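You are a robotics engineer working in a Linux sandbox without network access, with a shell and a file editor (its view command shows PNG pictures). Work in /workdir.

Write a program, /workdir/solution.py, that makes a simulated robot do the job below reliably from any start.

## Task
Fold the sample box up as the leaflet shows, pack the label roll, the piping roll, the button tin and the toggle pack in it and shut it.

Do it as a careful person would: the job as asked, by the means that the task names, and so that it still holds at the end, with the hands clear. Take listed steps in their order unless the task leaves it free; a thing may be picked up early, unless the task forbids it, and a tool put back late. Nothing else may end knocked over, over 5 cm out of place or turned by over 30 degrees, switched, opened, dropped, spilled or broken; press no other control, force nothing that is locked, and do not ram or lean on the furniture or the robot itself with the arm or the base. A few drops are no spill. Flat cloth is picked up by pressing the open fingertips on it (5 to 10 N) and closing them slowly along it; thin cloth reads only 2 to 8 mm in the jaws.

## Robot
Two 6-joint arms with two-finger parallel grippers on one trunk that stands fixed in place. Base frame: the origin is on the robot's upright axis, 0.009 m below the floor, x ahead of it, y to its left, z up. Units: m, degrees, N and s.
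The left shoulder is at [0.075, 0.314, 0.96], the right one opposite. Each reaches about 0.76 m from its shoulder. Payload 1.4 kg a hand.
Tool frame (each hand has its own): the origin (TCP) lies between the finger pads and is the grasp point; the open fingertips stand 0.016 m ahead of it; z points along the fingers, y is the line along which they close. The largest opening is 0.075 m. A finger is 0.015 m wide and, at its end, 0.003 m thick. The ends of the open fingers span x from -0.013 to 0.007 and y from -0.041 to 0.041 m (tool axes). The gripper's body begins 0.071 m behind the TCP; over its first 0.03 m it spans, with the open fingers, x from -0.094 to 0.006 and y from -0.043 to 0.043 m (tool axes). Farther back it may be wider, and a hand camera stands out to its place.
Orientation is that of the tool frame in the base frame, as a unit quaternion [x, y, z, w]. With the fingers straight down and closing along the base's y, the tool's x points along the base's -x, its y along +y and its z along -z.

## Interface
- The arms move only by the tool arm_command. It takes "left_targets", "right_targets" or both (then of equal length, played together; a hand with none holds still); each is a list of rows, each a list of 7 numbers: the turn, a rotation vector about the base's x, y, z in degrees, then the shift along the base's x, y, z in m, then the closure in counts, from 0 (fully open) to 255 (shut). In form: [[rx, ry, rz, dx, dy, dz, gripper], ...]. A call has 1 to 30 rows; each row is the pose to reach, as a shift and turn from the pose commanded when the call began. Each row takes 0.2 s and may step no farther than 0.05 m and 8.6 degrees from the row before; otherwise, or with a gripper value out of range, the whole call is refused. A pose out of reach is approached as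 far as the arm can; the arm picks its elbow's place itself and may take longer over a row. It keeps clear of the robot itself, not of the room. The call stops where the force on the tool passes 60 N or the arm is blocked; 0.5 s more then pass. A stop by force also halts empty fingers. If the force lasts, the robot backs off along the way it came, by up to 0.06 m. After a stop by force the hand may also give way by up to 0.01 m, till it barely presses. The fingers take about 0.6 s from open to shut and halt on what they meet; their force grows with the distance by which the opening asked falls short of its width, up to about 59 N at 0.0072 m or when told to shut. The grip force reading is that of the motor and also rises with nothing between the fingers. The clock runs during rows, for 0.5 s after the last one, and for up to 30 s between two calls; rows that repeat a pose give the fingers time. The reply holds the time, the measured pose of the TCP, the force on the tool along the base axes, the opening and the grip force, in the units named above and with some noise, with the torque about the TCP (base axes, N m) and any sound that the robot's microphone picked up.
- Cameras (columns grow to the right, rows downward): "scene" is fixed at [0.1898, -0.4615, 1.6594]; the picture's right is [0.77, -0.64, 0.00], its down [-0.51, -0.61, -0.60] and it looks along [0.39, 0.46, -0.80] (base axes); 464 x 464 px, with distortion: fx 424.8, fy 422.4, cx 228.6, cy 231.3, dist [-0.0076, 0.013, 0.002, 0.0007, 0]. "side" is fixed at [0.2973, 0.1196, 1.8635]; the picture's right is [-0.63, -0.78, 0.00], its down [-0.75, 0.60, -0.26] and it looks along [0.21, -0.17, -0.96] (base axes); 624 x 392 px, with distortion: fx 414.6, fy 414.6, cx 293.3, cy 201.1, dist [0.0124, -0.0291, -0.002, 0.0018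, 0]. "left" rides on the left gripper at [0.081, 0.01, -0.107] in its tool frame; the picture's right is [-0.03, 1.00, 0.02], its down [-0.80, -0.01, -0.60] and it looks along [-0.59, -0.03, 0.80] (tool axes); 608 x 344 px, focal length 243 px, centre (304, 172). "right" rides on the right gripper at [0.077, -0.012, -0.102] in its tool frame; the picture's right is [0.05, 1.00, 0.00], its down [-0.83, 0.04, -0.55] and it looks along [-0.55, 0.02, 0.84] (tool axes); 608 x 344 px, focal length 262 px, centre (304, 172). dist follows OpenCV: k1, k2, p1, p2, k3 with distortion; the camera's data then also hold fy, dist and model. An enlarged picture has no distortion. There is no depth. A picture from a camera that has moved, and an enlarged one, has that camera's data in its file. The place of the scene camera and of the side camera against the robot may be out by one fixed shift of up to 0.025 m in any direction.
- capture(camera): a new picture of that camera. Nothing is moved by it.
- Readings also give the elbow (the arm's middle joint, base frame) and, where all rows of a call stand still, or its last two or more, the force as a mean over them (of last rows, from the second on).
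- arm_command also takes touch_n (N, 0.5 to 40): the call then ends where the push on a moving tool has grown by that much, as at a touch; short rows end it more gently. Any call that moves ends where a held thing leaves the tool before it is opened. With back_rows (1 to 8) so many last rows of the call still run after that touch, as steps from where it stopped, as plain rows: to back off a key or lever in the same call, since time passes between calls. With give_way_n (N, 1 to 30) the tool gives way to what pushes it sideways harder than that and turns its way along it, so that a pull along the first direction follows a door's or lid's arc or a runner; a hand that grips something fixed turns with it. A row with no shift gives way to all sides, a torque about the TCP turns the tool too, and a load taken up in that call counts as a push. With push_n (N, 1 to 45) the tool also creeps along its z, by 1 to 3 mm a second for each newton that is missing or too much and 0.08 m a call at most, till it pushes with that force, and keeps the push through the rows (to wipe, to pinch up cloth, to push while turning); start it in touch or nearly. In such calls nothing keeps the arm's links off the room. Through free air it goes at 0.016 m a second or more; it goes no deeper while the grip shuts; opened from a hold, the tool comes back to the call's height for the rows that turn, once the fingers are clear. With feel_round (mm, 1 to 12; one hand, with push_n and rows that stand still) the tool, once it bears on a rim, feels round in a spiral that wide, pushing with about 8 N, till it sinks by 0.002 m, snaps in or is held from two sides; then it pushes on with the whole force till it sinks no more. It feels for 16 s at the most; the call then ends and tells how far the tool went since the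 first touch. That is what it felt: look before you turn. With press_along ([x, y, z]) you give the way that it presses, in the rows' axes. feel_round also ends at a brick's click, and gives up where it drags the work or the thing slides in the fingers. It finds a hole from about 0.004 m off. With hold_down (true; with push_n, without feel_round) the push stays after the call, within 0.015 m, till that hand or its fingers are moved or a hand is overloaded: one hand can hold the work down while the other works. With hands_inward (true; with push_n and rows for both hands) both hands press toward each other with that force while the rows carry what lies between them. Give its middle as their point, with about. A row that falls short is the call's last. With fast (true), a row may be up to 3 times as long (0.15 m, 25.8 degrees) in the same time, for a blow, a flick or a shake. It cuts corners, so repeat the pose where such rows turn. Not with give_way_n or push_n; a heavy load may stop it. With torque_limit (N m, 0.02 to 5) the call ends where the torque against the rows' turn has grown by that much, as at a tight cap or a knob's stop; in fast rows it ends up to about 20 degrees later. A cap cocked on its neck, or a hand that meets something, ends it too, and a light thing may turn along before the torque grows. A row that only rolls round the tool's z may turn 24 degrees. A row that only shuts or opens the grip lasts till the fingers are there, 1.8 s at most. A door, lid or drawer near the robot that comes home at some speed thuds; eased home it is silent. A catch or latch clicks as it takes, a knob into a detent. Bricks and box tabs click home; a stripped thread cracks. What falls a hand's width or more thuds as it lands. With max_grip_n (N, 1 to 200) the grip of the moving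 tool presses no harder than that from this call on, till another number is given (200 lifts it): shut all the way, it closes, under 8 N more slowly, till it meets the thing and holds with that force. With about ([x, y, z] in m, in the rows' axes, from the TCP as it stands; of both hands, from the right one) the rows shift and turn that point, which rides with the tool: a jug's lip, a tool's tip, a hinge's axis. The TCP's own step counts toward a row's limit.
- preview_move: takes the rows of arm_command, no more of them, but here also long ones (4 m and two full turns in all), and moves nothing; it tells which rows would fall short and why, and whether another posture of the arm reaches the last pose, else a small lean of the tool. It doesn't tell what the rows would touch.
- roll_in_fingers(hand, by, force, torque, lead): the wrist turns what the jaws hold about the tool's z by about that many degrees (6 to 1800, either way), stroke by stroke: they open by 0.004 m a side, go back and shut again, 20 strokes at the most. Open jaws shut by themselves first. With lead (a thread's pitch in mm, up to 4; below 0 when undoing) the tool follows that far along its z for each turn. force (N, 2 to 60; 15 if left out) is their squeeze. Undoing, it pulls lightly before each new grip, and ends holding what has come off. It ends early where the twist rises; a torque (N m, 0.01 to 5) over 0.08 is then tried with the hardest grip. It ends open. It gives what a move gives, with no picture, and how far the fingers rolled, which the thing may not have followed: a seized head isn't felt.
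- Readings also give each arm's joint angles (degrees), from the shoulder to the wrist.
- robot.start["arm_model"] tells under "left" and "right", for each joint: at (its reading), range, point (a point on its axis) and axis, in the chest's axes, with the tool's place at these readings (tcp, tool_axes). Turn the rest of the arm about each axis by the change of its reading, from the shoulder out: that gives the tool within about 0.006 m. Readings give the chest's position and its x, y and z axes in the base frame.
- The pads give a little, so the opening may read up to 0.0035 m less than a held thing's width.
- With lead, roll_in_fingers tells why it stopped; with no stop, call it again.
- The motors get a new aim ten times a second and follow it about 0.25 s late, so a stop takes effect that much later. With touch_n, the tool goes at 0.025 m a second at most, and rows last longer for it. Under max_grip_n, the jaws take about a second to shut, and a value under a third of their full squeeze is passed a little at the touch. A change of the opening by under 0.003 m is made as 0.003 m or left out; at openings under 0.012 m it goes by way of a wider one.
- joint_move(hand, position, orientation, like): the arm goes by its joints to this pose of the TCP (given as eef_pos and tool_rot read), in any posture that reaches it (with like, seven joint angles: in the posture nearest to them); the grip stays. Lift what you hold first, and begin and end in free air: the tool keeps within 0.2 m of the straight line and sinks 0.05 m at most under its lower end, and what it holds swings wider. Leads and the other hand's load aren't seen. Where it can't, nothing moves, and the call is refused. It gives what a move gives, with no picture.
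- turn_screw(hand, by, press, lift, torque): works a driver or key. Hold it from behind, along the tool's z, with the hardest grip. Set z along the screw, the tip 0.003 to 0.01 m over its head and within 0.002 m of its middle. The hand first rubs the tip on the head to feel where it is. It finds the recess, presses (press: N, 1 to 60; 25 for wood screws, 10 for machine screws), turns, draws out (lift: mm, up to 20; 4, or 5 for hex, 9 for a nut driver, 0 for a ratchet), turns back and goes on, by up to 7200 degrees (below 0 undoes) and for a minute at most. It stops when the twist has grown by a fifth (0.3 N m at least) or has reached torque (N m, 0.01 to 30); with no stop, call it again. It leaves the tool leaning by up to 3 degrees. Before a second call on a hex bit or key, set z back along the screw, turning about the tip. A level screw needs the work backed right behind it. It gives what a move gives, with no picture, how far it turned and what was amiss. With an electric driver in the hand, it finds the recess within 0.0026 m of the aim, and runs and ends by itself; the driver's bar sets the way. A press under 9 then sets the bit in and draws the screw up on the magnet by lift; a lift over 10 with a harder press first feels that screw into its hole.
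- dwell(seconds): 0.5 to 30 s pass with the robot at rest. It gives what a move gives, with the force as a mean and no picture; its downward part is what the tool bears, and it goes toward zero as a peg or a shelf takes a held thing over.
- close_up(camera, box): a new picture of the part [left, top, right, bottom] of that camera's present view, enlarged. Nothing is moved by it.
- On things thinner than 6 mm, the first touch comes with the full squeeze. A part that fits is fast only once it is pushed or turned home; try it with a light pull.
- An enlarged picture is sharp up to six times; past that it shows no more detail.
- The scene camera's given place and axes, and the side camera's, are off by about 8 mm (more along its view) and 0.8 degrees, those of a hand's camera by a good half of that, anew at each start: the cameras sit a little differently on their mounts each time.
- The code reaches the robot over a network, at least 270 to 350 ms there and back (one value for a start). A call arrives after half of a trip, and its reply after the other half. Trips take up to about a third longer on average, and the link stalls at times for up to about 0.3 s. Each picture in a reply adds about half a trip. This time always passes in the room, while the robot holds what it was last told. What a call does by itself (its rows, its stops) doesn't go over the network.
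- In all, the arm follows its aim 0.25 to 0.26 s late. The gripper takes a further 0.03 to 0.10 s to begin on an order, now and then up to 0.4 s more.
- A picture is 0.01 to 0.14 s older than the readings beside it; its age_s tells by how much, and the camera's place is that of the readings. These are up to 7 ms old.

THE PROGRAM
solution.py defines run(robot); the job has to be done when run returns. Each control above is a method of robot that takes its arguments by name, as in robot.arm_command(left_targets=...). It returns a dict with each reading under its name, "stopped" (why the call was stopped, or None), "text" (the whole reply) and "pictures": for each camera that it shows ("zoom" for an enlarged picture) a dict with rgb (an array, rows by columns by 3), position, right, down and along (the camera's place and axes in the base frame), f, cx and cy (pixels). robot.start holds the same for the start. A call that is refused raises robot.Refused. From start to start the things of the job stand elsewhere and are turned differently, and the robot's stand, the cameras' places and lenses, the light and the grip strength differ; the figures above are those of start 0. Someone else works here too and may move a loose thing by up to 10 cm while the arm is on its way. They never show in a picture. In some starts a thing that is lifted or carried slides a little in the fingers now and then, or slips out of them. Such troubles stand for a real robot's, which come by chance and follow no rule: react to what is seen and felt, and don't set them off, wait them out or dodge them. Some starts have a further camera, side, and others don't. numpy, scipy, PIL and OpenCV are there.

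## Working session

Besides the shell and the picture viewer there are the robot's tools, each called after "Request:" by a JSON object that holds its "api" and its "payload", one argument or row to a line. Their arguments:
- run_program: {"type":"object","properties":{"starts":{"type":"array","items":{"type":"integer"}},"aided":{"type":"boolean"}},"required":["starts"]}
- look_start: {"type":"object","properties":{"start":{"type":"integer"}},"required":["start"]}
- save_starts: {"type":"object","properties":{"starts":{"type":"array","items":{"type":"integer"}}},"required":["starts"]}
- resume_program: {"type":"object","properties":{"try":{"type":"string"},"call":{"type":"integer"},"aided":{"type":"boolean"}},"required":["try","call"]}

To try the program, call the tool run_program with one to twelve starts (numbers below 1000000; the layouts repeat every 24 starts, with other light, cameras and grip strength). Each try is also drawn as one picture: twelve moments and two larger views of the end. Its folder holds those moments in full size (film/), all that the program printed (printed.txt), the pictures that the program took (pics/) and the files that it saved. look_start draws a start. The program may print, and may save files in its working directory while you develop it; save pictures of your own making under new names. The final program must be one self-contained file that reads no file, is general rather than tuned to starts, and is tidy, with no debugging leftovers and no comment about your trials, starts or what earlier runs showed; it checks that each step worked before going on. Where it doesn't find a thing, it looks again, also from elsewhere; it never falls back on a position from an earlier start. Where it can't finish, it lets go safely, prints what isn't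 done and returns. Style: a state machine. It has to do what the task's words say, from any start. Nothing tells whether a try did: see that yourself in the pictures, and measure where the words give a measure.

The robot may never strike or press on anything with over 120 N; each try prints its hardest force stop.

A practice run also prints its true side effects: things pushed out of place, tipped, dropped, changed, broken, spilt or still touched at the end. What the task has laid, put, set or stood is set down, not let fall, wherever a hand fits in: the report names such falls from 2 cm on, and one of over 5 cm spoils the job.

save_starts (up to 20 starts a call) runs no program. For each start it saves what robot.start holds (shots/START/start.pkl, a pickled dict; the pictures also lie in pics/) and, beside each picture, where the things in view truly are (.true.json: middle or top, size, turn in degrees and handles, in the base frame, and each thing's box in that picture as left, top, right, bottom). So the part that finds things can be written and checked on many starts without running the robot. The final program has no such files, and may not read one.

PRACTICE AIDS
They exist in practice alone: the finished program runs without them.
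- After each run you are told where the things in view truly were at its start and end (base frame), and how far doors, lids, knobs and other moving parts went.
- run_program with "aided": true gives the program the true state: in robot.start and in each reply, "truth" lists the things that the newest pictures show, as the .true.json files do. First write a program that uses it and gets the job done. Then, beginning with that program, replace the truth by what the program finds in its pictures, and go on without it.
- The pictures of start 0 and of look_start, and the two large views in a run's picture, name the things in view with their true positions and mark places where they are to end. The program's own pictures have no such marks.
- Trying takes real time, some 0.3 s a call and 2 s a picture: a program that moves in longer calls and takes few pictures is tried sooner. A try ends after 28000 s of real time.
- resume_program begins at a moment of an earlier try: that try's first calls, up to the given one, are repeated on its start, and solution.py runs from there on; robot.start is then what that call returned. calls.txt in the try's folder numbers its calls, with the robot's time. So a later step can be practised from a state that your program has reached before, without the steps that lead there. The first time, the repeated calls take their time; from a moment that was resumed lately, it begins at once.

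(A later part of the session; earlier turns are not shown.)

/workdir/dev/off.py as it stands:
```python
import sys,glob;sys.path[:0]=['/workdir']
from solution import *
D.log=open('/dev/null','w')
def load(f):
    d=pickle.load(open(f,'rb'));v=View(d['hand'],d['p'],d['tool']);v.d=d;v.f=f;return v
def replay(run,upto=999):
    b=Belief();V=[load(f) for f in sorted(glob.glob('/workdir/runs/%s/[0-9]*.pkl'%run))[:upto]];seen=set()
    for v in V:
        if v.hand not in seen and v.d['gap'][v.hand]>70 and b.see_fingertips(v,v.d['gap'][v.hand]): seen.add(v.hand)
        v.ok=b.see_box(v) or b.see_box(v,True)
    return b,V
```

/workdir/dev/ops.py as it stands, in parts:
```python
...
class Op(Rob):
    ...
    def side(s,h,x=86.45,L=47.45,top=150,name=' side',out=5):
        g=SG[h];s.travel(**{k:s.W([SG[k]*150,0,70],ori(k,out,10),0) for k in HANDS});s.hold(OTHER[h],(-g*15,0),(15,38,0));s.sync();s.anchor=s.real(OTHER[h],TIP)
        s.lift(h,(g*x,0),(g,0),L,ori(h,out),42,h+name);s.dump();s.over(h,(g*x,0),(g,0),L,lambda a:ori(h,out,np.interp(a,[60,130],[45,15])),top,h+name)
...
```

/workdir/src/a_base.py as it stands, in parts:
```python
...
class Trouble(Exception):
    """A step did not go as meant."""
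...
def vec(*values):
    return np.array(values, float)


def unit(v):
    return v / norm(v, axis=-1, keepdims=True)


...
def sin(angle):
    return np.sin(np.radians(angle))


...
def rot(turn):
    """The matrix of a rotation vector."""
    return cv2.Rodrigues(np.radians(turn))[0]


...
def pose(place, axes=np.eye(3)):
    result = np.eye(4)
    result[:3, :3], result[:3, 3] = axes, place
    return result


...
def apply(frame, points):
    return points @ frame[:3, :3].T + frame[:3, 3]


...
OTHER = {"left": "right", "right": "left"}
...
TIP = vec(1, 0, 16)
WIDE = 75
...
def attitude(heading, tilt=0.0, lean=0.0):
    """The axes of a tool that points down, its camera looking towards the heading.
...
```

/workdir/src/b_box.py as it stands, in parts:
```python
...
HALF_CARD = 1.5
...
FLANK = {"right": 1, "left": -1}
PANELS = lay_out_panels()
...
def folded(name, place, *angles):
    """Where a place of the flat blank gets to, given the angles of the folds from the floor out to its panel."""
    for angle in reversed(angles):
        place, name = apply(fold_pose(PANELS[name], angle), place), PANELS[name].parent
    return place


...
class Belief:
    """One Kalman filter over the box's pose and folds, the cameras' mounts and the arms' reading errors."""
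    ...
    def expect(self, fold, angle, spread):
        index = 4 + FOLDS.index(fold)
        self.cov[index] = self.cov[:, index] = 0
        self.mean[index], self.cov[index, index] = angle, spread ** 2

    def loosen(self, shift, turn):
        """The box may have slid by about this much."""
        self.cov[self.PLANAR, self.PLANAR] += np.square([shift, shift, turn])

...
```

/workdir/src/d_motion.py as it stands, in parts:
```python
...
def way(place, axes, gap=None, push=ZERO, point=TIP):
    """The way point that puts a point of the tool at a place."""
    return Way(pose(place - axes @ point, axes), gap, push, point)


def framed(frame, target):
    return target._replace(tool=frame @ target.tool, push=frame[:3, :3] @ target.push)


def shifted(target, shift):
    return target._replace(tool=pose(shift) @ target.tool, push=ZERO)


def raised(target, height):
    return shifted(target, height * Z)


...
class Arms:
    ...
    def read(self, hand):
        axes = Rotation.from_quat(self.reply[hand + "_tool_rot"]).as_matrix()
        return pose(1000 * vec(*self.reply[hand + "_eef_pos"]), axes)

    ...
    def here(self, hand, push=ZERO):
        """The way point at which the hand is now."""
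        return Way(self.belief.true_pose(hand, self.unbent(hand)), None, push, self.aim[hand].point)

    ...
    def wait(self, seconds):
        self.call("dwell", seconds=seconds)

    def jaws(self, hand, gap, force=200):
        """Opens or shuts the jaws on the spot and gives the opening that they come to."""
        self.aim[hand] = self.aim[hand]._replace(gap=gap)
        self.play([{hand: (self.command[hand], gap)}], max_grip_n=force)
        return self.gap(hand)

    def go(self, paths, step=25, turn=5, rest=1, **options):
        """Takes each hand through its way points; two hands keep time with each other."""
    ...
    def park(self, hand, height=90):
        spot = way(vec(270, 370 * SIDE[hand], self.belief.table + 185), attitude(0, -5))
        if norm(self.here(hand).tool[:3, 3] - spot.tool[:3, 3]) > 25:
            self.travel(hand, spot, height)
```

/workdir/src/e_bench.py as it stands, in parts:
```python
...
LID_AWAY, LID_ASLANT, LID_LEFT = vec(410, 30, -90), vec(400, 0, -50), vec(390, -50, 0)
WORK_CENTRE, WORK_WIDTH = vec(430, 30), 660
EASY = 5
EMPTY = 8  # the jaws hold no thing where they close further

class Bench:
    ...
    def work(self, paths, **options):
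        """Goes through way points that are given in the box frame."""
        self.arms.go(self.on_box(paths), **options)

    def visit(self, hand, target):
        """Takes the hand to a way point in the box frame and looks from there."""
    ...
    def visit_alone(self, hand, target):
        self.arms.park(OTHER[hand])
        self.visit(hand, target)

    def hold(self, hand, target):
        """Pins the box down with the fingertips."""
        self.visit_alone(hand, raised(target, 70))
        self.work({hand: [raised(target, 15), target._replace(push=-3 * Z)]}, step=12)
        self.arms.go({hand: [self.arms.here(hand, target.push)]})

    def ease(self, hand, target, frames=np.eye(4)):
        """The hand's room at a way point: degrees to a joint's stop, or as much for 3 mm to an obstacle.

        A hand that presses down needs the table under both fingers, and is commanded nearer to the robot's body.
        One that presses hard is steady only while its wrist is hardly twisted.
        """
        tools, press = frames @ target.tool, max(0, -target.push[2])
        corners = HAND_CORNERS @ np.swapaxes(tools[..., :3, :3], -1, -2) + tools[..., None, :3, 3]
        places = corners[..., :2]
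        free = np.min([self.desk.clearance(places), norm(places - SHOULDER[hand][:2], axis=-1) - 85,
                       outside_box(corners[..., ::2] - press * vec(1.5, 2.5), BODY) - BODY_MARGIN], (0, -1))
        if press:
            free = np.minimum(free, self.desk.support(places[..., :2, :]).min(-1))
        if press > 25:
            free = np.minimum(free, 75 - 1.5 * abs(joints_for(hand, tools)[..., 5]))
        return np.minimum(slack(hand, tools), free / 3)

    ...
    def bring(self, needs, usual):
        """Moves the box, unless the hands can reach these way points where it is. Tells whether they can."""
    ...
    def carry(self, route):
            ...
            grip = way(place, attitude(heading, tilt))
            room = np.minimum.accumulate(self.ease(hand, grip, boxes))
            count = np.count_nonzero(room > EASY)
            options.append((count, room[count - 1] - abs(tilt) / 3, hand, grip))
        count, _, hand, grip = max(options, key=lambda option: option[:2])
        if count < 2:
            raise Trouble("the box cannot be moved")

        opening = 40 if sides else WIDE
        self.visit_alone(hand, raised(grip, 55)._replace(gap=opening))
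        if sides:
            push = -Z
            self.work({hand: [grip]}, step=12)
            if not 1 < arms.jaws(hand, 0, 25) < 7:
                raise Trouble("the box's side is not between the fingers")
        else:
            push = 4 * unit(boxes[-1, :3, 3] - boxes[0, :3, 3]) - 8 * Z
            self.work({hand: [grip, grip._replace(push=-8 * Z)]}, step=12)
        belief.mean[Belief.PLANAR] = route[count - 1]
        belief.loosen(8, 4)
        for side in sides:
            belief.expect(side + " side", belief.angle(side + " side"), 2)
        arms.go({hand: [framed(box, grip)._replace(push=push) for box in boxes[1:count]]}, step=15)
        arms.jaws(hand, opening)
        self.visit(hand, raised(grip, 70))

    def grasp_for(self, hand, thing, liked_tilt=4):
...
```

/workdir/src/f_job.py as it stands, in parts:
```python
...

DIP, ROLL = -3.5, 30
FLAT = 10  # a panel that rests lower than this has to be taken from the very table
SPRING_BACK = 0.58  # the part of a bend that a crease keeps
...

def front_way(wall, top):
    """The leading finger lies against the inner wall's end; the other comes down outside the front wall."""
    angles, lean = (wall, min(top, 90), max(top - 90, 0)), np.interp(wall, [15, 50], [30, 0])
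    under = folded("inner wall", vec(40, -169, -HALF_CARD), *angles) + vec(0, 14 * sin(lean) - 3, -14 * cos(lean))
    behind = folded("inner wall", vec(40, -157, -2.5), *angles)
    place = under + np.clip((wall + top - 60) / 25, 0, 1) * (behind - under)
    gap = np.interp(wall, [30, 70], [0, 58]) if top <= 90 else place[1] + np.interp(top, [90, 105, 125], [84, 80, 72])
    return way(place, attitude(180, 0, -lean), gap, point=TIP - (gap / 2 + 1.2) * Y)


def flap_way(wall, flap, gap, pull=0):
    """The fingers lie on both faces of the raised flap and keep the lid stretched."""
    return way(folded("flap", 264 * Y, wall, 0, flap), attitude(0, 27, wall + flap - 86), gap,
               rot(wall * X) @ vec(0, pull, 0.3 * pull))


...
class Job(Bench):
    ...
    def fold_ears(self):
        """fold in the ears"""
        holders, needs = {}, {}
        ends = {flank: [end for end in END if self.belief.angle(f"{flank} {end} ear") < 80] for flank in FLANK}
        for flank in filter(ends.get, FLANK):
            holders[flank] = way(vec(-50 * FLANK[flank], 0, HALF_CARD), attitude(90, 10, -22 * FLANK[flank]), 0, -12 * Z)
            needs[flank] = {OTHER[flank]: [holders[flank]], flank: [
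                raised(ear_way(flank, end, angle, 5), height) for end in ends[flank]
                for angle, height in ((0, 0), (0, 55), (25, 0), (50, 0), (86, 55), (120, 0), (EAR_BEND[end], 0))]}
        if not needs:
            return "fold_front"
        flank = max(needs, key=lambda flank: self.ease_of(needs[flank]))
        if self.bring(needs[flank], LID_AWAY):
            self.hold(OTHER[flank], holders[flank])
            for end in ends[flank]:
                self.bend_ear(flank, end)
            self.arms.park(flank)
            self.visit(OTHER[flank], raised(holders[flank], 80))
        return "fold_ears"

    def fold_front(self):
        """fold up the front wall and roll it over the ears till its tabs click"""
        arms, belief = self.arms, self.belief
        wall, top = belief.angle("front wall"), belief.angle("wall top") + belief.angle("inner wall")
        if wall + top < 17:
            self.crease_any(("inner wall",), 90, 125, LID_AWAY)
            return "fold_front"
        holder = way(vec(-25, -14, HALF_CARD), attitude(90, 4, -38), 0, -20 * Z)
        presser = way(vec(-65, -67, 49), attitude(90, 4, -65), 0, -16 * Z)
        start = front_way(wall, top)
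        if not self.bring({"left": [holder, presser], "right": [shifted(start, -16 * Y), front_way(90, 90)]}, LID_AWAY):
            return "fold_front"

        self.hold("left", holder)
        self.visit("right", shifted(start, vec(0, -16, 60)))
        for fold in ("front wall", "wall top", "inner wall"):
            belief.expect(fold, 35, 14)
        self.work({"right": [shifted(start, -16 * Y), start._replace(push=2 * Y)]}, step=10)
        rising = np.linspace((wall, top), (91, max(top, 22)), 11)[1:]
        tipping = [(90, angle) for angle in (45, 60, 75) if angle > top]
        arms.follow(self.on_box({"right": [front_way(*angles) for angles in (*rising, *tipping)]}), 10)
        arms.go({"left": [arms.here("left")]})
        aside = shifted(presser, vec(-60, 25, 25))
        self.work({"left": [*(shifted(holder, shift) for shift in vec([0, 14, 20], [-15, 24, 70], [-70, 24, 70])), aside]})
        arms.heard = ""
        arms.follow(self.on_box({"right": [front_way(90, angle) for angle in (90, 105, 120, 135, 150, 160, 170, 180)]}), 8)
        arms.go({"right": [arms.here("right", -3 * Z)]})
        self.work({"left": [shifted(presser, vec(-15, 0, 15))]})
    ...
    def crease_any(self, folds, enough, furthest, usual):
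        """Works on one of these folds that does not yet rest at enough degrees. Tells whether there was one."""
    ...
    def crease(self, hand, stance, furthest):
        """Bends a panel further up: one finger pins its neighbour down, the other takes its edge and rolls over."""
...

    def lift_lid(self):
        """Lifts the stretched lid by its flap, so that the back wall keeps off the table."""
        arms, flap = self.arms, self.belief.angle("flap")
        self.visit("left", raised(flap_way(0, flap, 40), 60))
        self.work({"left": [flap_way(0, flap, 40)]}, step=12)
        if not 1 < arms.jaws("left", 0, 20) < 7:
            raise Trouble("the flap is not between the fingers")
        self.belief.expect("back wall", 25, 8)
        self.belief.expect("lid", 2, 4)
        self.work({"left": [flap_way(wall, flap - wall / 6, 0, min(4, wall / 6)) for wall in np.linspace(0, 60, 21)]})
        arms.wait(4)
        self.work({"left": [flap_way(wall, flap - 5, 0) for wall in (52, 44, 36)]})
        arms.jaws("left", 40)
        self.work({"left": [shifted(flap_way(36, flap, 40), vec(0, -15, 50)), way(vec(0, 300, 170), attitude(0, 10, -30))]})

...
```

```bash
cd /workdir && for s in 1 2; do N=900 ./lg runs/084_start$s all | sed -n '/== fold_front/,/TROUBLE/p' | sed '/TROUBLE/q' | grep  ' crease:'; echo; done; N=50 ./lg 077 all | grep 'fold_front:' | cut -d' ' -f1,3-; grep -n '"inner wall"\|"wall top"\|"front wall"' src/b_box.py
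```

```text
196 crease:14 r[14 -106 3] g74/0 F[0 0 -4]
197 crease:19 r[13 -111 2] g62/14 F[0 4 -36] | box[451 -7 744 -116 0]
198 crease:20 r[11 -108 5] g48/14 F[0 6 -36] | iw=24 wt=13 box[458 -11 744 -116 0]
199 crease:21 | iw=25
200 crease:23 r[15 -143 68] g75/0 | iw=9 wt=1 box[460 -13 744 -116 0]
203 crease:14 r[15 -105 3] g75/0 F[0 0 -4]
204 crease:19 r[15 -110 1] g64/23 F[0 4 -36] | box[454 -11 744 -116 0]
205 crease:20 r[12 -103 5] g45/0 F[0 6 -36] | iw=36 wt=7 box[468 -21 744 -117 0]
207 crease:23 r[17 -142 66] g75/0 | iw=17 wt=0
210 crease:14 r[17 -102 2] g75/0 F[0 0 -4]
211 crease:19 r[16 -103 1] g64/0 F[0 4 -27]
212 crease:20 r[13 -98 4] g54/3 F[0 4 -27] | iw=57 wt=7
214 crease:23 r[15 -128 66] g74/0 | iw=30 wt=1

196 crease:14 r[15 -105 5] g75/0 F[0 0 -4]
197 crease:19 r[14 -109 5] g64/29 F[0 4 -36] | box[462 -39 741 -122 0]
198 crease:20 r[12 -109 5] g45/0 F[0 6 -36] | iw=30 ls=81 wt=7 box[472 -45 741 -122 0]
200 crease:23 r[14 -143 67] g74/0 | iw=13 wt=0
203 crease:14 r[17 -102 4] g74/0 F[0 0 -4]
204 crease:19 r[17 -103 3] g66/2 F[0 4 -27]
205 crease:20 r[14 -99 5] g57/7 F[0 4 -27] | iw=58 wt=4
207 crease:23 r[15 -137 66] g75/0 | iw=31 wt=1

246 r[40 -168 2] g0/44 F[0 2 0]
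247 r[41 -163 15] g0/43 F[0 3 -1] | iw=26 wt=4
248 r[42 -153 33] g0/43 F[0 3 0] | fw=7 iw=35 wt=9
249 r[42 -143 45] g0/43 F[0 3 -1] | fw=14 iw=41 wt=12
250 r[42 -138 54] g9/0 F[0 2 0] | fw=22
251 r[42 -126 66] g23/0 F[-1 2 0] | fw=35 iw=38 wt=10
252 r[41 -113 74] g35/0 F[-1 2 0] | fw=45
253 r[38 -99 82] g49/0 F[-1 1 0] | fw=55 iw=36
254 r[37 -86 84] g58/0 F[-1 2 0] | fw=65 wt=9
255 r[37 -71 86] g58/0 F[-1 2 0] | fw=74 iw=34
256 r[37 -56 84] g58/0 F[0 1 0] | fw=85 lfe=89 rfe=89
257 r[38 -46 80] g58/0 F[0 1 0] | fw=91 iw=36 lfe=91 rfe=91 rs=82
258 r[37 -41 75] g57/0 F[0 1 -1] | iw=43 lfe=93 rfe=94 wt=13
259 r[38 -41 74] g57/0 F[0 2 -2]
260 l[-25 -18 5] g0/43 | rfe=93
261 l[-127 -43 70] g0/42 | iw=59 lfe=101 rfe=104 wt=16
262 r[38 -31 53] g58/0 F[1 2 -3] | fw=92 iw=77
263 r[39 -26 48] g46/0 F[1 2 -4] | iw=84 lfe=96 rfe=97
264 r[39 -33 37] g38/1 F[1 1 -5] | fw=91 iw=104 lfe=91 ls=82 rfe=91
265 r[40 -37 35] g33/8 F[1 1 -5] | iw=110
266 r[39 -44 35] g26/8 F[1 1 -7] | iw=116 ls=84 rs=84 wt=18
267 r[40 -49 32] g21/10 F[1 1 -8] | iw=119 wt=26
268 r[39 -55 19] g16/9 F[1 1 -8] | iw=123 ls=87 rs=87 wt=42
269 r[40 -63 10] g9/8 F[1 1 -8] | iw=121 wt=57 stopped in row 2 (right hand): the held thing left the tool
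270 r[40 -63 10] g9/7 F[1 1 -8] | wt=59
271 r[40 -62 9] g9/6 F[0 0 -3] | iw=120
273 l[-63 -67 53] g0/43 F[0 0 -16] | iw=115 wt=65
274 r[40 -62 9] g9/22 F[0 0 -3] | lfe=90 rfe=90 wt=66
275 r[40 -58 8] g14/6 F[0 0 -3] | iw=104 wt=70
276 r[40 -63 8] g9/35 F[0 0 -3] | iw=107 ls=89 rs=89 wt=73
277 r[40 -61 8] g13/0 F[0 0 -3] | iw=98 wt=81 heard: click, click
278 r[40 -30 8] g75/0 F[0 0 -3]
11:        "front wall": ("floor", -71.7, -1, [(88.3, -118.6), (88.3, -76), (86.5, -71.7)]),
12:        "wall top": ("front wall", -118.6, -1, [(84, -125.2), (84, -118.6)]),
13:        "inner wall": ("wall top", -125.2, -1,
```

```bash
cd /workdir
python3 - <<'E'
p='src/e_bench.py';s=open(p).read()
s=s.replace('''    def ease(self, hand''','''    def take(self, hand, grip, force=25):
        """Takes a raised panel by its faces."""
        self.visit_alone(hand, raised(grip, 78 - apply(grip.tool, TIP)[2])._replace(gap=AJAR))
        self.work({hand: [grip._replace(gap=AJAR)]}, step=12)
        if not 1 < self.arms.jaws(hand, 0, force) < 7:
            raise Trouble("the card is not between the fingers")

    def release(self, hand, grip):
        self.arms.jaws(hand, AJAR)
        self.visit(hand, raised(grip, 92 - apply(grip.tool, TIP)[2]))

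    def ease(self, hand''',1)
s=s.replace('EASY = 5\n','EASY, AJAR = 5, 40\n')
a=s.index('        opening = 40 if sides');b=s.index('        belief.mean[Belief.PLANAR] = route')
s=s[:a]+'''        if sides:
            push = -Z
            self.take(hand, grip)
        else:
            push = 4 * unit(boxes[-1, :3, 3] - boxes[0, :3, 3]) - 8 * Z
            self.hold(hand, grip._replace(gap=WIDE, push=-8 * Z))
'''+s[b:]
s=s.replace('''        arms.jaws(hand, opening)
        self.visit(hand, raised(grip, 70))
''','''        self.release(hand, grip)
''')
s=s.replace('''        self.arms.jaws(hand, AJAR)
''','''        self.arms.jaws(hand, max(AJAR, self.arms.aim[hand].gap))
''')
open(p,'w').write(s)

p='src/f_job.py';s=open(p).read()
a=s.index('def front_way');b=s.index('def flap_way')
s=s[:a]+'''def side_way(flank, y, z, tilt, lean=0, pitch=0):
    """The fingers lie on both faces of a raised side, with the box pitched forward about its front crease."""
    sense, hinge = FLANK[flank], PANELS["front wall"].hinge
    grip = way(vec(sense * (87 + z * sin(lean)), y, z), attitude(90, tilt, sense * lean))
    return framed(pose(hinge, rot(pitch * X)) @ pose(-hinge), grip)


def front_way(wall, top):
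    """The leading finger lies against the inner wall; the other comes down outside the front wall.

    It pushes close to the wall's top at first, so that the lower of the two creases there is the first to give.
    """
    angles = wall, min(top, 90), max(top - 90, 0)
    under = folded("inner wall", vec(40, -169, -HALF_CARD), *angles) - vec(0, 4, np.interp(wall, [18, 35], [20, 26]))
    behind = folded("inner wall", vec(40, np.interp(top, [40, 90], [-143, -157]), -2.5), *angles)
    place = under + np.clip((wall + top - 75) / 20, 0, 1) * (behind - under)
    gap = np.interp(wall, [30, 70], [0, 58]) if top <= 90 else place[1] + np.interp(top, [90, 105, 125], [84, 80, 72])
    return way(place, attitude(180), gap, point=TIP - (gap / 2 + 1.2) * Y)


'''+s[b:]
s=s.replace('''            holders[flank] = way(vec(-50 * FLANK[flank], 0, HALF_CARD), attitude(90, 10, -22 * FLANK[flank]), 0, -12 * Z)
            needs[flank] = {OTHER[flank]: [holders[flank]], flank: [''','''            holders[flank] = side_way(OTHER[flank], 0, 15, 8, 12)
            needs[flank] = {OTHER[flank]: [holders[flank], raised(holders[flank], 77)], flank: [''')
s=s.replace('''            self.hold(OTHER[flank], holders[flank])
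''','''            self.take(OTHER[flank], holders[flank])
            self.arms.go({OTHER[flank]: [self.arms.here(OTHER[flank], -8 * Z)]})
''')
s=s.replace('self.visit(OTHER[flank], raised(holders[flank], 80))','self.release(OTHER[flank], holders[flank])')
s=s.replace('''        if wall + top < 17:
            self.crease_any(("inner wall",), 90, 125, LID_AWAY)
            return "fold_front"
''','')
s=s.replace('''        start = front_way(wall, top)
        if not self.bring({"left": [holder, presser], "right": [shifted(start, -16 * Y), front_way(90, 90)]}, LID_AWAY):
            return "fold_front"
''','''        pitching, start = [side_way("left", -35, 8, 0, 0, pitch) for pitch in range(0, PITCH + 1, 3)], front_way(wall, top)
        if not self.bring({"left": [holder, presser, raised(pitching[0], 84), pitching[-1]],
                           "right": [shifted(front_way(20, 0), -16 * Y), front_way(90, 20), front_way(90, 90)]}, LID_AWAY):
            return "fold_front"
        if wall < 17:
            self.press_front(pitching)
            return "fold_front"
''')
s=s.replace('start._replace(push=2 * Y)]','start._replace(push=Y)]')
s=s.replace('''(91, max(top, 22)), 11)[1:]
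        tipping = [(90, angle) for angle in (45, 60, 75) if angle > top]''','''(91, max(top, 12)), 10)[1:]
        tipping = [(90, angle) for angle in (22, 32, 42, 52, 62, 72) if angle > top]''')
s=s.replace('''    def lift_lid(self):''','''    def press_front(self, pitching):
        """Pitches the box forward by a side, so that the table starts the front wall's fold."""
        self.take("left", pitching[0], 50)
        self.belief.expect("front wall", SPRING_BACK * PITCH - 4, 6)
        self.belief.loosen(6, 3)
        self.work({"left": [grip._replace(push=-5 * Z) for grip in pitching]})
        self.arms.wait(4)
        self.work({"left": pitching[::-1]})
        self.release("left", pitching[0])

    def lift_lid(self):''')
s=s.replace('''        self.visit("left", raised(flap_way(0, flap, 40), 60))
        self.work({"left": [flap_way(0, flap, 40)]}, step=12)
        if not 1 < arms.jaws("left", 0, 20) < 7:
            raise Trouble("the flap is not between the fingers")
''','''        self.take("left", flap_way(0, flap, AJAR), 20)
''')
s=s.replace('DIP, ROLL = -3.5, 30','DIP, ROLL, PITCH = -3.5, 30, 45')
open(p,'w').write(s)
p='src/e_bench.py';s=open(p).read()
s=s.replace("self.visit_alone(hand, raised(grip, 78 -","self.visit(hand, raised(grip, 78 -")
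s=s.replace('''        if sides:
            push = -Z
''','''        arms.park(OTHER[hand])
        if sides:
            push = -Z
''')
open(p,'w').write(s)
p='src/f_job.py';s=open(p).read()
s=s.replace('''            self.take(OTHER[flank], holders[flank])
''','''            self.arms.park(flank)
            self.take(OTHER[flank], holders[flank])
''')
s=s.replace('''        self.take("left", pitching[0], 50)''','''        self.arms.park("right")
        self.take("left", pitching[0], 50)''')
s=s.replace('''            self.release(OTHER[flank], holders[flank])''','''            self.arms.go({OTHER[flank]: [self.arms.here(OTHER[flank])]})
            self.release(OTHER[flank], holders[flank])''')
open(p,'w').write(s)
E
./build "ticks=110,fails=0,idle=5"; export OMP_NUM_THREADS=1; seq 0 11 | xargs -P2 -I{} python3 dev/dry.py 000_dry/s{} 2>&1 | sed 's/  */ /g;s/\[ /[/g;s/f*old_//g;s/000_dry.//;s/aise_back.*pack.*shut.*]//' | cut -c1-420;  grep -h 'BRING' /tmp/dry4.log | cut -c1-150 | sed 's/  */ /g' | head -6
```

```text
s1 sides[420 46 -106] ears[415 13 -72] front[431 28 -92] wings[337 96 -87] wings[315 -66 -56]  None t1051
s0 sides[410 30 -62] sides[420 46 -106] ears[414 11 -72] front[431 31 -92] wings[342 103 -86] wings[312 -65 -56]  None t1066
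s2 ears[416 12 -72] ears[414 15 -106] wings[346 108 -85] wings[315 -65 -57]  None t1060
s3 ears[415 11 -72] ears[414 15 -106] wings[342 103 -86] wings[317 -66 -57]  None t1068
s4 ears[406 29 -102] ears[416 15 -72] front[430 30 -93] wings[340 98 -87] wings[315 -63 -56]  None t1032
s5 sides[421 15 -71] ears[415 12 -105] wings[340 102 -86] wings[314 -64 -56]  None t1034
s6 ears[415 8 -73] ears[414 12 -105] wings[348 112 -84] wings[319 -70 -57]  None t1031
s7 sides[404 -49 104] ears[368 74 -57] ears[410 74 -67] ears[349 99 -82] front[465 63 -63] wings[346 108 -85] wings[269 -29 -44]  None t1088
s8 sides[410 30 -122] ears[415 8 -73] front[431 28 -92] wings[344 106 -85] wings[317 -67 -57]  None t1051
s9 sides[413 57 -105] ears[415 11 -72] front[432 33 -91] wings[342 103 -86] wings[309 -61 -55]  None t1054
s10 sides[427 18 -85] sides[419 71 -103] ears[394 48 -97] ears[416 12 -72] front[433 36 -90] wings[343 104 -86] wings[307 -54 -54]  None t1085
s11 sides[407 35 145] ears[415 17 -72] ears[414 13 -106] wings[344 105 -85] wings[316 -66 -57]  None t1084
79 BRING False [ 406. 29. -102.] l[41,36] r[12,17,13,21,33,33,29,27,23,27,24,12,18,12] crowd 0
79 BRING True [ 406. 29. -102.] l[41,36] r[12,17,13,21,33,33,29,27,23,27,24,12,18,12] crowd 0
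109 BRING False [416. 15. -72.] r[27,23] l[14,19,15,26,37,33,30,35,31,35,32,19,25,14] crowd 0
109 BRING True [416. 15. -72.] r[27,23] l[14,19,15,26,37,33,30,35,31,35,32,19,25,14] crowd 0
140 BRING False [430. 30. -93.] l[40,24,30,20] r[14,28,23] crowd 0
140 BRING True [430. 30. -93.] l[40,24,30,20] r[14,28,23] crowd 0
```

Request:
{"api": "run_program", "payload": {
  "starts": [0,2,3,5,7,11],
  "aided": true
}}

```text
start 0: the program ran to its end; ended at 660 s after 209 calls; force stops 1, the hardest at 60 N; side effects: trim labels on the floor; trim box right side is still touched; trim labels was dropped, not set down; picture: runs/085_start0/film.png
truly, at the start (base frame, m): sample box middle [0.462, 0.105, 0.75], turned -63.0 degrees; label roll middle [0.498, -0.111, 0.759]; sample box inside top [0.464, 0.106, 0.752], turned -63.0 degrees; piping roll middle [0.482, -0.208, 0.759]; button tin middle [0.45, 0.304, 0.759], turned 62.0 degrees; toggle pack middle [0.584, 0.346, 0.76], turned -33.0 degrees; sample box left side middle [0.413, 0.203, 0.75], turned to 0.0 degrees (shut 90.0, open 0.0); sample box left front ear middle [0.326, 0.159, 0.75], turned to -0.0 degrees (shut 90.0, open 0.0); sample box left back ear middle [0.497, 0.246, 0.75], turned to 0.0 degrees (shut 90.0, open 0.0)
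truly, at the end (base frame, m): sample box middle [0.412, 0.008, 0.75], turned -74.0 degrees; label roll middle [0.346, -0.18, 0.024]; sample box inside top [0.413, 0.008, 0.752], turned -74.0 degrees; piping roll middle [0.474, -0.31, 0.759]; button tin middle [0.424, 0.348, 0.759], turned 70.0 degrees; toggle pack middle [0.524, 0.369, 0.76], turned 10.0 degrees; sample box right side middle [0.436, -0.08, 0.773], turned to 78.0 degrees (shut 90.0, open 0.0); sample box left front ear middle [0.292, 0.074, 0.772], turned to -3.4 degrees (shut 90.0, open 0.0); sample box right front ear middle [0.362, -0.071, 0.779], turned to 87.3 degrees (shut 90.0, open 0.0); sample box right back ear middle [0.497, -0.037, 0.779], turned to 85.9 degrees (shut 90.0, open 0.0); sample box left side middle [0.386, 0.099, 0.772], turned to 69.5 degrees (shut 90.0, open 0.0); sample box front wall middle [0.32, -0.018, 0.75], turned to 0.0 degrees (shut 90.0, open 0.0); sample box wall top middle [0.294, -0.025, 0.75], turned to -0.2 degrees (shut 90.0, open 0.0); sample box back wall middle [0.504, 0.033, 0.75], turned to 0.0 degrees (shut 90.0, open 0.0); sample box inner wall middle [0.269, -0.032, 0.75], turned to -0.1 degrees (shut 90.0, open 0.0); sample box right lid wing middle [0.62, -0.038, 0.75], turned to 0.1 degrees (shut 90.0, open 0.0)
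truly, parts that move: sample box left side turns from 90 (shut) to 0 (open) degrees: 0 at the start, 0 to 142.1 on the way, 69.5 at the end; sample box left front ear turns from 90 (shut) to 0 (open) degrees: -0 at the start, -16.9 to 0.1 on the way, -3.4 at the end; sample box left back ear turns from 90 (shut) to 0 (open) degrees: 0 at the start, -16.8 to 0.2 on the way, -3.3 at the end; sample box front wall turns from 90 (shut) to 0 (open) degrees: -0 at the start, -0 to 1.1 on the way, 0 at the end; sample box left lid wing turns from 90 (shut) to 0 (open) degrees: 0 at the start, 0 to 0.3 on the way, 0.3 at the end; sample box wall top turns from 90 (shut) to 0 (open) degrees: -0 at the start, -0.2 to -0 on the way, -0.2 at the end; sample box inner wall turns from 90 (shut) to 0 (open) degrees: -0 at the start, -0.1 to -0 on the way, -0.1 at the end; sample box back wall turns from 90 (shut) to 0 (open) degrees: -0 at the start, -0.6 to 0.1 on the way, 0 at the end

start 2: the program ran to its end; ended at 701 s after 230 calls; force stops 0; side effects: trim box is still touched; trim box inner is still touched; trim box left back ear is still touched; picture: runs/085_start2/film.png
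truly, at the start (base frame, m): sample box middle [0.395, -0.072, 0.741], turned -75.0 degrees; label roll middle [0.477, 0.178, 0.75]; sample box inside top [0.397, -0.071, 0.742], turned -75.0 degrees; piping roll middle [0.305, 0.258, 0.75]; button tin middle [0.242, -0.261, 0.749], turned 76.0 degrees; toggle pack middle [0.202, -0.356, 0.749], turned -4.0 degrees; sample box right front ear middle [0.33, -0.203, 0.741], turned to -0.0 degrees (shut 90.0, open 0.0); sample box right side middle [0.424, -0.178, 0.741], turned to 0.0 degrees (shut 90.0, open 0.0); sample box wall top middle [0.277, -0.103, 0.741], turned to -0.0 degrees (shut 90.0, open 0.0); sample box inner wall middle [0.252, -0.11, 0.741], turned to 0.0 degrees (shut 90.0, open 0.0); sample box front wall middle [0.303, -0.096, 0.741], turned to -0.0 degrees (shut 90.0, open 0.0); sample box left front ear middle [0.273, 0.01, 0.741], turned to -0.0 degrees (shut 90.0, open 0.0); sample box left side middle [0.367, 0.035, 0.741], turned to 0.0 degrees (shut 90.0, open 0.0); sample box right back ear middle [0.515, -0.153, 0.741], turned to 0.0 degrees (shut 90.0, open 0.0); sample box left back ear middle [0.459, 0.059, 0.741], turned to 0.0 degrees (shut 90.0, open 0.0); sample box back wall middle [0.487, -0.047, 0.741], turned to -0.0 degrees (shut 90.0, open 0.0)
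truly, at the end (base frame, m): sample box middle [0.416, -0.006, 0.741], turned -108.0 degrees; label roll middle [0.476, 0.351, 0.75]; sample box inside top [0.418, -0.007, 0.742], turned -108.0 degrees; piping roll middle [0.317, 0.351, 0.75]; button tin middle [0.293, -0.461, 0.749], turned -32.0 degrees; toggle pack middle [0.308, -0.363, 0.749], turned -14.0 degrees; sample box wall top middle [0.353, 0.014, 0.791], turned to 37.3 degrees (shut 90.0, open 0.0); sample box left front ear middle [0.382, 0.071, 0.768], turned to 114.0 degrees (shut 90.0, open 0.0); sample box inner wall middle [0.371, 0.008, 0.808], turned to 8.3 degrees (shut 90.0, open 0.0); sample box left side middle [0.444, 0.079, 0.764], turned to 81.3 degrees (shut 90.0, open 0.0); sample box front wall middle [0.349, 0.015, 0.765], turned to 93.3 degrees (shut 90.0, open 0.0); sample box right front ear middle [0.346, -0.052, 0.768], turned to 121.3 degrees (shut 90.0, open 0.0); sample box left back ear middle [0.501, 0.034, 0.768], turned to 89.2 degrees (shut 90.0, open 0.0); sample box right side middle [0.389, -0.092, 0.764], turned to 82.3 degrees (shut 90.0, open 0.0); sample box back wall middle [0.507, -0.035, 0.741], turned to 0.0 degrees (shut 90.0, open 0.0); sample box right back ear middle [0.462, -0.088, 0.768], turned to 89.9 degrees (shut 90.0, open 0.0)
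truly, parts that move: sample box right front ear turns from 90 (shut) to 0 (open) degrees: -0 at the start, -21.2 to 149 on the way, 121.3 at the end; sample box right side turns from 90 (shut) to 0 (open) degrees: 0 at the start, 0 to 143.6 on the way, 82.3 at the end; sample box wall top turns from 90 (shut) to 0 (open) degrees: -0 at the start, -0 to 37.3 on the way, 37.3 at the end; sample box inner wall turns from 90 (shut) to 0 (open) degrees: 0 at the start, 0 to 14.4 on the way, 8.3 at the end; sample box front wall turns from 90 (shut) to 0 (open) degrees: -0 at the start, -0 to 93.3 on the way, 93.3 at the end; sample box left front ear turns from 90 (shut) to 0 (open) degrees: -0 at the start, -6.5 to 149.1 on the way, 114 at the end; sample box left side turns from 90 (shut) to 0 (open) degrees: 0 at the start, 0 to 137.6 on the way, 81.3 at the end; sample box right back ear turns from 90 (shut) to 0 (open) degrees: 0 at the start, -21.2 to 153.2 on the way, 89.9 at the end

start 3: the program ran to its end; ended at 161 s after 55 calls; force stops 0; side effects: none; picture: runs/085_start3/film.png
truly, at the start (base frame, m): sample box middle [0.417, -0.001, 0.735], turned 137.0 degrees; label roll middle [0.392, 0.245, 0.743]; sample box inside top [0.416, -0.002, 0.737], turned 137.0 degrees; piping roll middle [0.238, 0.158, 0.743]; button tin middle [0.612, -0.267, 0.744], turned -94.0 degrees; toggle pack middle [0.538, -0.157, 0.744], turned 81.0 degrees; sample box left lid wing middle [0.36, -0.206, 0.735], turned to 0.0 degrees (shut 90.0, open 0.0); sample box left back ear middle [0.432, -0.145, 0.735], turned to 0.0 degrees (shut 90.0, open 0.0); sample box lid middle [0.29, -0.135, 0.735], turned to 0.0 degrees (shut 90.0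, open 0.0); sample box lid flap middle [0.231, -0.198, 0.735], turned to 0.0 degrees (shut 90.0, open 0.0); sample box back wall middle [0.352, -0.07, 0.735], turned to -0.0 degrees (shut 90.0, open 0.0); sample box right side middle [0.337, 0.075, 0.735], turned to 0.0 degrees (shut 90.0, open 0.0); sample box right front ear middle [0.404, 0.145, 0.735], turned to -0.0 degrees (shut 90.0, open 0.0); sample box left side middle [0.497, -0.077, 0.735], turned to 0.0 degrees (shut 90.0, open 0.0); sample box right back ear middle [0.272, 0.006, 0.735], turned to 0.0 degrees (shut 90.0, open 0.0); sample box right lid wing middle [0.215, -0.069, 0.735], turned to 0.0 degrees (shut 90.0, open 0.0)
truly, at the end (base frame, m): sample box middle [0.417, -0.001, 0.735], turned 137.0 degrees; label roll middle [0.392, 0.245, 0.743]; sample box inside top [0.416, -0.002, 0.737], turned 137.0 degrees; piping roll middle [0.238, 0.158, 0.743]; button tin middle [0.527, -0.294, 0.744], turned -97.0 degrees; toggle pack middle [0.425, -0.297, 0.744], turned 2.0 degrees; sample box right front ear middle [0.404, 0.145, 0.735], turned to -0.0 degrees (shut 90.0, open 0.0); sample box right side middle [0.337, 0.075, 0.735], turned to 0.0 degrees (shut 90.0, open 0.0); sample box inner wall middle [0.519, 0.107, 0.735], turned to 0.0 degrees (shut 90.0, open 0.0); sample box wall top middle [0.501, 0.088, 0.735], turned to -0.0 degrees (shut 90.0, open 0.0); sample box front wall middle [0.483, 0.068, 0.735], turned to -0.0 degrees (shut 90.0, open 0.0); sample box lid flap middle [0.231, -0.198, 0.735], turned to 0.0 degrees (shut 90.0, open 0.0); sample box left lid wing middle [0.36, -0.206, 0.735], turned to 0.0 degrees (shut 90.0, open 0.0); sample box right back ear middle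 [0.272, 0.006, 0.735], turned to 0.0 degrees (shut 90.0, open 0.0); sample box lid middle [0.29, -0.135, 0.735], turned to 0.0 degrees (shut 90.0, open 0.0); sample box left front ear middle [0.564, -0.006, 0.735], turned to -0.0 degrees (shut 90.0, open 0.0)
truly, parts that move: sample box left lid wing turns from 90 (shut) to 0 (open) degrees: 0 at the start, 0 to 0 on the way, 0 at the end; sample box left back ear turns from 90 (shut) to 0 (open) degrees: 0 at the start, 0 to 0 on the way, 0 at the end; sample box lid turns from 90 (shut) to 0 (open) degrees: 0 at the start, 0 to 0 on the way, 0 at the end; sample box lid flap turns from 90 (shut) to 0 (open) degrees: 0 at the start, 0 to 0 on the way, 0 at the end; sample box back wall turns from 90 (shut) to 0 (open) degrees: -0 at the start, -0 to -0 on the way, -0 at the end; sample box right side turns from 90 (shut) to 0 (open) degrees: 0 at the start, 0 to 0 on the way, 0 at the end; sample box right front ear turns from 90 (shut) to 0 (open) degrees: -0 at the start, -0 to -0 on the way, -0 at the end; sample box left side turns from 90 (shut) to 0 (open) degrees: 0 at the start, 0 to 0 on the way, 0 at the end

start 5: the program ran to its end; ended at 506 s after 163 calls; force stops 0; side effects: trim box right front ear is still touched; trim box left side is still touched; picture: runs/085_start5/film.png
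truly, at the start (base frame, m): sample box middle [0.415, -0.014, 0.74], turned -107.0 degrees; label roll middle [0.584, 0.181, 0.749]; sample box inside top [0.417, -0.014, 0.742], turned -107.0 degrees; piping roll middle [0.396, -0.407, 0.748]; button tin middle [0.453, 0.201, 0.749], turned -133.0 degrees; toggle pack middle [0.341, -0.236, 0.749], turned -10.0 degrees; sample box right front ear middle [0.29, -0.091, 0.74], turned to -0.0 degrees (shut 90.0, open 0.0); sample box right side middle [0.383, -0.119, 0.74], turned to 0.0 degrees (shut 90.0, open 0.0); sample box right back ear middle [0.474, -0.146, 0.74], turned to 0.0 degrees (shut 90.0, open 0.0); sample box front wall middle [0.324, 0.013, 0.74], turned to -0.0 degrees (shut 90.0, open 0.0); sample box wall top middle [0.298, 0.021, 0.74], turned to -0.0 degrees (shut 90.0, open 0.0); sample box inner wall middle [0.273, 0.029, 0.74], turned to 0.0 degrees (shut 90.0, open 0.0); sample box back wall middle [0.506, -0.041, 0.74], turned to -0.0 degrees (shut 90.0, open 0.0); sample box right lid wing middle [0.567, -0.163, 0.74], turned to 0.0 degrees (shut 90.0, open 0.0); sample box left front ear middle [0.353, 0.119, 0.74], turned to -0.0 degrees (shut 90.0, open 0.0); sample box left side middle [0.447, 0.092, 0.74], turned to 0.0 degrees (shut 90.0, open 0.0)
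truly, at the end (base frame, m): sample box middle [0.428, 0.009, 0.741], turned -106.0 degrees; label roll middle [0.527, 0.425, 0.749]; sample box inside top [0.43, 0.009, 0.742], turned -106.0 degrees; piping roll middle [0.396, -0.407, 0.748]; button tin middle [0.455, 0.358, 0.749], turned -109.0 degrees; toggle pack middle [0.341, -0.302, 0.749], turned -1.0 degrees; sample box left side middle [0.453, 0.097, 0.764], turned to 77.8 degrees (shut 90.0, open 0.0); sample box right front ear middle [0.345, -0.028, 0.765], turned to 86.9 degrees (shut 90.0, open 0.0); sample box left front ear middle [0.378, 0.088, 0.77], turned to 86.9 degrees (shut 90.0, open 0.0); sample box right side middle [0.405, -0.075, 0.764], turned to 87.5 degrees (shut 90.0, open 0.0); sample box left back ear middle [0.512, 0.054, 0.769], turned to 90.4 degrees (shut 90.0, open 0.0); sample box front wall middle [0.337, 0.035, 0.741], turned to 0.2 degrees (shut 90.0, open 0.0); sample box wall top middle [0.311, 0.042, 0.741], turned to -0.0 degrees (shut 90.0, open 0.0); sample box inner wall middle [0.285, 0.049, 0.741], turned to -0.0 degrees (shut 90.0, open 0.0); sample box back wall middle [0.52, -0.017, 0.741], turned to 0.0 degrees (shut 90.0, open 0.0); sample box right back ear middle [0.496, -0.101, 0.764], turned to -0.2 degrees (shut 90.0, open 0.0)
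truly, parts that move: sample box right front ear turns from 90 (shut) to 0 (open) degrees: -0 at the start, -7 to 86.9 on the way, 86.9 at the end; sample box right side turns from 90 (shut) to 0 (open) degrees: 0 at the start, 0 to 137.9 on the way, 87.5 at the end; sample box right back ear turns from 90 (shut) to 0 (open) degrees: 0 at the start, -7 to 0.2 on the way, -0.2 at the end; sample box front wall turns from 90 (shut) to 0 (open) degrees: -0 at the start, -0 to 0.3 on the way, 0.2 at the end; sample box wall top turns from 90 (shut) to 0 (open) degrees: -0 at the start, -0 to -0 on the way, -0 at the end; sample box inner wall turns from 90 (shut) to 0 (open) degrees: 0 at the start, 0 to 0 on the way, -0 at the end; sample box back wall turns from 90 (shut) to 0 (open) degrees: -0 at the start, -0.6 to 0.1 on the way, 0 at the end; sample box right lid wing turns from 90 (shut) to 0 (open) degrees: 0 at the start, 0 to 0 on the way, 0 at the end

start 7: the program ran to its end; ended at 612 s after 194 calls; force stops 0; side effects: trim box left side is still touched; picture: runs/085_start7/film.png
truly, at the start (base frame, m): sample box middle [0.438, 0.131, 0.735], turned 104.0 degrees; label roll middle [0.278, -0.112, 0.743]; sample box inside top [0.436, 0.131, 0.736], turned 104.0 degrees; piping roll middle [0.493, -0.031, 0.743]; button tin middle [0.231, 0.362, 0.743], turned 156.0 degrees; toggle pack middle [0.462, 0.396, 0.743], turned -172.0 degrees; sample box left lid wing middle [0.279, -0.011, 0.735], turned to 0.0 degrees (shut 90.0, open 0.0); sample box left back ear middle [0.372, 0.002, 0.735], turned to 0.0 degrees (shut 90.0, open 0.0); sample box lid middle [0.258, 0.087, 0.735], turned to -0.0 degrees (shut 90.0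, open 0.0); sample box lid flap middle [0.175, 0.066, 0.735], turned to -0.0 degrees (shut 90.0, open 0.0); sample box back wall middle [0.345, 0.108, 0.735], turned to -0.0 degrees (shut 90.0, open 0.0); sample box right back ear middle [0.319, 0.215, 0.735], turned to 0.0 degrees (shut 90.0, open 0.0); sample box left side middle [0.464, 0.024, 0.735], turned to 0.0 degrees (shut 90.0, open 0.0); sample box right lid wing middle [0.231, 0.183, 0.735], turned to 0.0 degrees (shut 90.0, open 0.0); sample box right side middle [0.411, 0.238, 0.735], turned to 0.0 degrees (shut 90.0, open 0.0); sample box right front ear middle [0.506, 0.262, 0.735], turned to -0.0 degrees (shut 90.0, open 0.0)
truly, at the end (base frame, m): sample box middle [0.349, 0.095, 0.735], turned -81.0 degrees; label roll middle [0.293, -0.301, 0.743]; sample box inside top [0.351, 0.096, 0.736], turned -81.0 degrees; piping roll middle [0.457, -0.302, 0.743]; button tin middle [0.296, 0.363, 0.743], turned 91.0 degrees; toggle pack middle [0.462, 0.396, 0.743], turned -172.0 degrees; sample box left side middle [0.335, 0.186, 0.758], turned to 76.8 degrees (shut 90.0, open 0.0); sample box right back ear middle [0.427, 0.042, 0.763], turned to 90.5 degrees (shut 90.0, open 0.0); sample box left front ear middle [0.27, 0.147, 0.764], turned to 86.6 degrees (shut 90.0, open 0.0); sample box left back ear middle [0.406, 0.171, 0.763], turned to 89.9 degrees (shut 90.0, open 0.0); sample box right side middle [0.364, 0.006, 0.758], turned to 79.0 degrees (shut 90.0, open 0.0); sample box back wall middle [0.443, 0.111, 0.735], turned to 0.0 degrees (shut 90.0, open 0.0); sample box front wall middle [0.255, 0.08, 0.735], turned to 0.1 degrees (shut 90.0, open 0.0); sample box right lid wing middle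 [0.551, 0.027, 0.735], turned to 0.1 degrees (shut 90.0, open 0.0); sample box wall top middle [0.229, 0.076, 0.735], turned to -0.0 degrees (shut 90.0, open 0.0); sample box right front ear middle [0.291, 0.023, 0.763], turned to 87.6 degrees (shut 90.0, open 0.0)
truly, parts that move: sample box left lid wing turns from 90 (shut) to 0 (open) degrees: 0 at the start, 0 to 0.1 on the way, 0.1 at the end; sample box left back ear turns from 90 (shut) to 0 (open) degrees: 0 at the start, -6 to 153.8 on the way, 89.9 at the end; sample box lid turns from 90 (shut) to 0 (open) degrees: -0 at the start, -0.1 to 0.2 on the way, -0 at the end; sample box lid flap turns from 90 (shut) to 0 (open) degrees: -0 at the start, -0 to -0 on the way, -0 at the end; sample box back wall turns from 90 (shut) to 0 (open) degrees: -0 at the start, -0.6 to 0.2 on the way, 0 at the end; sample box right back ear turns from 90 (shut) to 0 (open) degrees: 0 at the start, -7.1 to 154.4 on the way, 90.5 at the end; sample box left side turns from 90 (shut) to 0 (open) degrees: 0 at the start, 0 to 137.4 on the way, 76.8 at the end; sample box right lid wing turns from 90 (shut) to 0 (open) degrees: 0 at the start, 0 to 0.1 on the way, 0.1 at the end

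start 11: the program ran to its end; ended at 630 s after 205 calls; force stops 1, the hardest at 60 N; side effects: trim toggles broken; trim box right side is still touched; picture: runs/085_start11/film.png
truly, at the start (base frame, m): sample box middle [0.559, 0.123, 0.742], turned 146.0 degrees; label roll middle [0.358, 0.287, 0.751]; sample box inside top [0.558, 0.121, 0.744], turned 146.0 degrees; piping roll middle [0.339, 0.141, 0.75]; button tin middle [0.535, -0.245, 0.75], turned 101.0 degrees; toggle pack middle [0.355, -0.246, 0.75], turned 117.0 degrees; sample box right back ear middle [0.415, 0.105, 0.742], turned to 0.0 degrees (shut 90.0, open 0.0); sample box right side middle [0.467, 0.184, 0.742], turned to 0.0 degrees (shut 90.0, open 0.0); sample box right lid wing middle [0.371, 0.022, 0.742], turned to 0.0 degrees (shut 90.0, open 0.0); sample box right front ear middle [0.521, 0.265, 0.742], turned to -0.0 degrees (shut 90.0, open 0.0); sample box lid flap middle [0.408, -0.102, 0.742], turned to 0.0 degrees (shut 90.0, open 0.0); sample box back wall middle [0.506, 0.044, 0.742], turned to -0.0 degrees (shut 90.0, open 0.0); sample box lid middle [0.456, -0.031, 0.742], turned to 0.0 degrees (shut 90.0, open 0.0); sample box front wall middle [0.612, 0.202, 0.742], turned to -0.0 degrees (shut 90.0, open 0.0); sample box wall top middle [0.627, 0.224, 0.742], turned to -0.0 degrees (shut 90.0, open 0.0); sample box inner wall middle [0.641, 0.246, 0.742], turned to 0.0 degrees (shut 90.0, open 0.0)
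truly, at the end (base frame, m): sample box middle [0.409, 0.021, 0.742], turned -71.0 degrees; label roll middle [0.357, 0.367, 0.751]; sample box inside top [0.411, 0.022, 0.744], turned -71.0 degrees; piping roll middle [0.456, 0.37, 0.75]; button tin middle [0.462, -0.288, 0.75], turned 6.0 degrees; toggle pack middle [0.352, -0.291, 0.75], turned -179.0 degrees; sample box right side middle [0.439, -0.065, 0.765], turned to 76.6 degrees (shut 90.0, open 0.0); sample box left front ear middle [0.322, 0.056, 0.77], turned to 85.5 degrees (shut 90.0, open 0.0); sample box right front ear middle [0.364, -0.062, 0.772], turned to 86.5 degrees (shut 90.0, open 0.0); sample box right back ear middle [0.496, -0.018, 0.771], turned to 89.4 degrees (shut 90.0, open 0.0); sample box left side middle [0.379, 0.107, 0.766], turned to 80.6 degrees (shut 90.0, open 0.0); sample box front wall middle [0.319, -0.01, 0.742], turned to 0.1 degrees (shut 90.0, open 0.0); sample box wall top middle [0.294, -0.019, 0.742], turned to -0.0 degrees (shut 90.0, open 0.0); sample box inner wall middle [0.269, -0.028, 0.742], turned to -0.0 degrees (shut 90.0, open 0.0); sample box back wall middle [0.499, 0.053, 0.742], turned to 0.0 degrees (shut 90.0, open 0.0); sample box left back ear middle [0.468, 0.138, 0.765], turned to -0.3 degrees (shut 90.0, open 0.0)
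truly, parts that move: sample box right back ear turns from 90 (shut) to 0 (open) degrees: 0 at the start, -19.2 to 152.5 on the way, 89.4 at the end; sample box right side turns from 90 (shut) to 0 (open) degrees: 0 at the start, 0 to 143 on the way, 76.6 at the end; sample box right lid wing turns from 90 (shut) to 0 (open) degrees: 0 at the start, 0 to 0.1 on the way, 0.1 at the end; sample box right front ear turns from 90 (shut) to 0 (open) degrees: -0 at the start, -19.3 to 148.2 on the way, 86.5 at the end; sample box lid flap turns from 90 (shut) to 0 (open) degrees: 0 at the start, 0 to 0 on the way, 0 at the end; sample box back wall turns from 90 (shut) to 0 (open) degrees: -0 at the start, -0.2 to 0.2 on the way, 0 at the end; sample box lid turns from 90 (shut) to 0 (open) degrees: 0 at the start, -0.2 to 0 on the way, -0 at the end; sample box front wall turns from 90 (shut) to 0 (open) degrees: -0 at the start, -0 to 1.1 on the way, 0.1 at the end
```

```bash
cd /workdir; ./sm 085
```

```text
085_start0 |survey@0 miss24 |clear_table@26 stop42 |sides@63 r:rs16 -1 17 r:rs24 30 45 l:ls8 -0 stop117 19 11 33 46 l:ls16 75 miss156 75 |ears@163 miss170 stop177 miss193 miss209 miss209 !(box is not where it was) t641
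085_start2 |survey@0 |clear_table@26 |sides@63 r:rs8 -0 21 38 75 74 r:ls8 1 19 36 47 |ears@131 miss138 miss161 |front@196 !(an arm could not follow its path) t659
085_start3 |survey@0 |clear_table@26 !(label roll is not to be seen) t137
085_start5 |survey@0 |clear_table@26 |sides@54 l:ls24 -0 l:ls16 17 36 59 r:rs16 0 21 39 |ears@116 !(an arm could not follow its path) t477
085_start7 |survey@0 miss24 |clear_table@26 |sides@54 r:ls8 0 5 23 39 r:rs16 0 13 30 50 |ears@123 !(right hand cannot reach its work) t535
085_start11 |survey@0 |clear_table@26 |sides@63 r:rs16 -0 r:rs24 2 5 20 37 59 l:ls8 -1 stop134 18 38 |ears@152 miss182 !(an arm could not follow its path) t578
```

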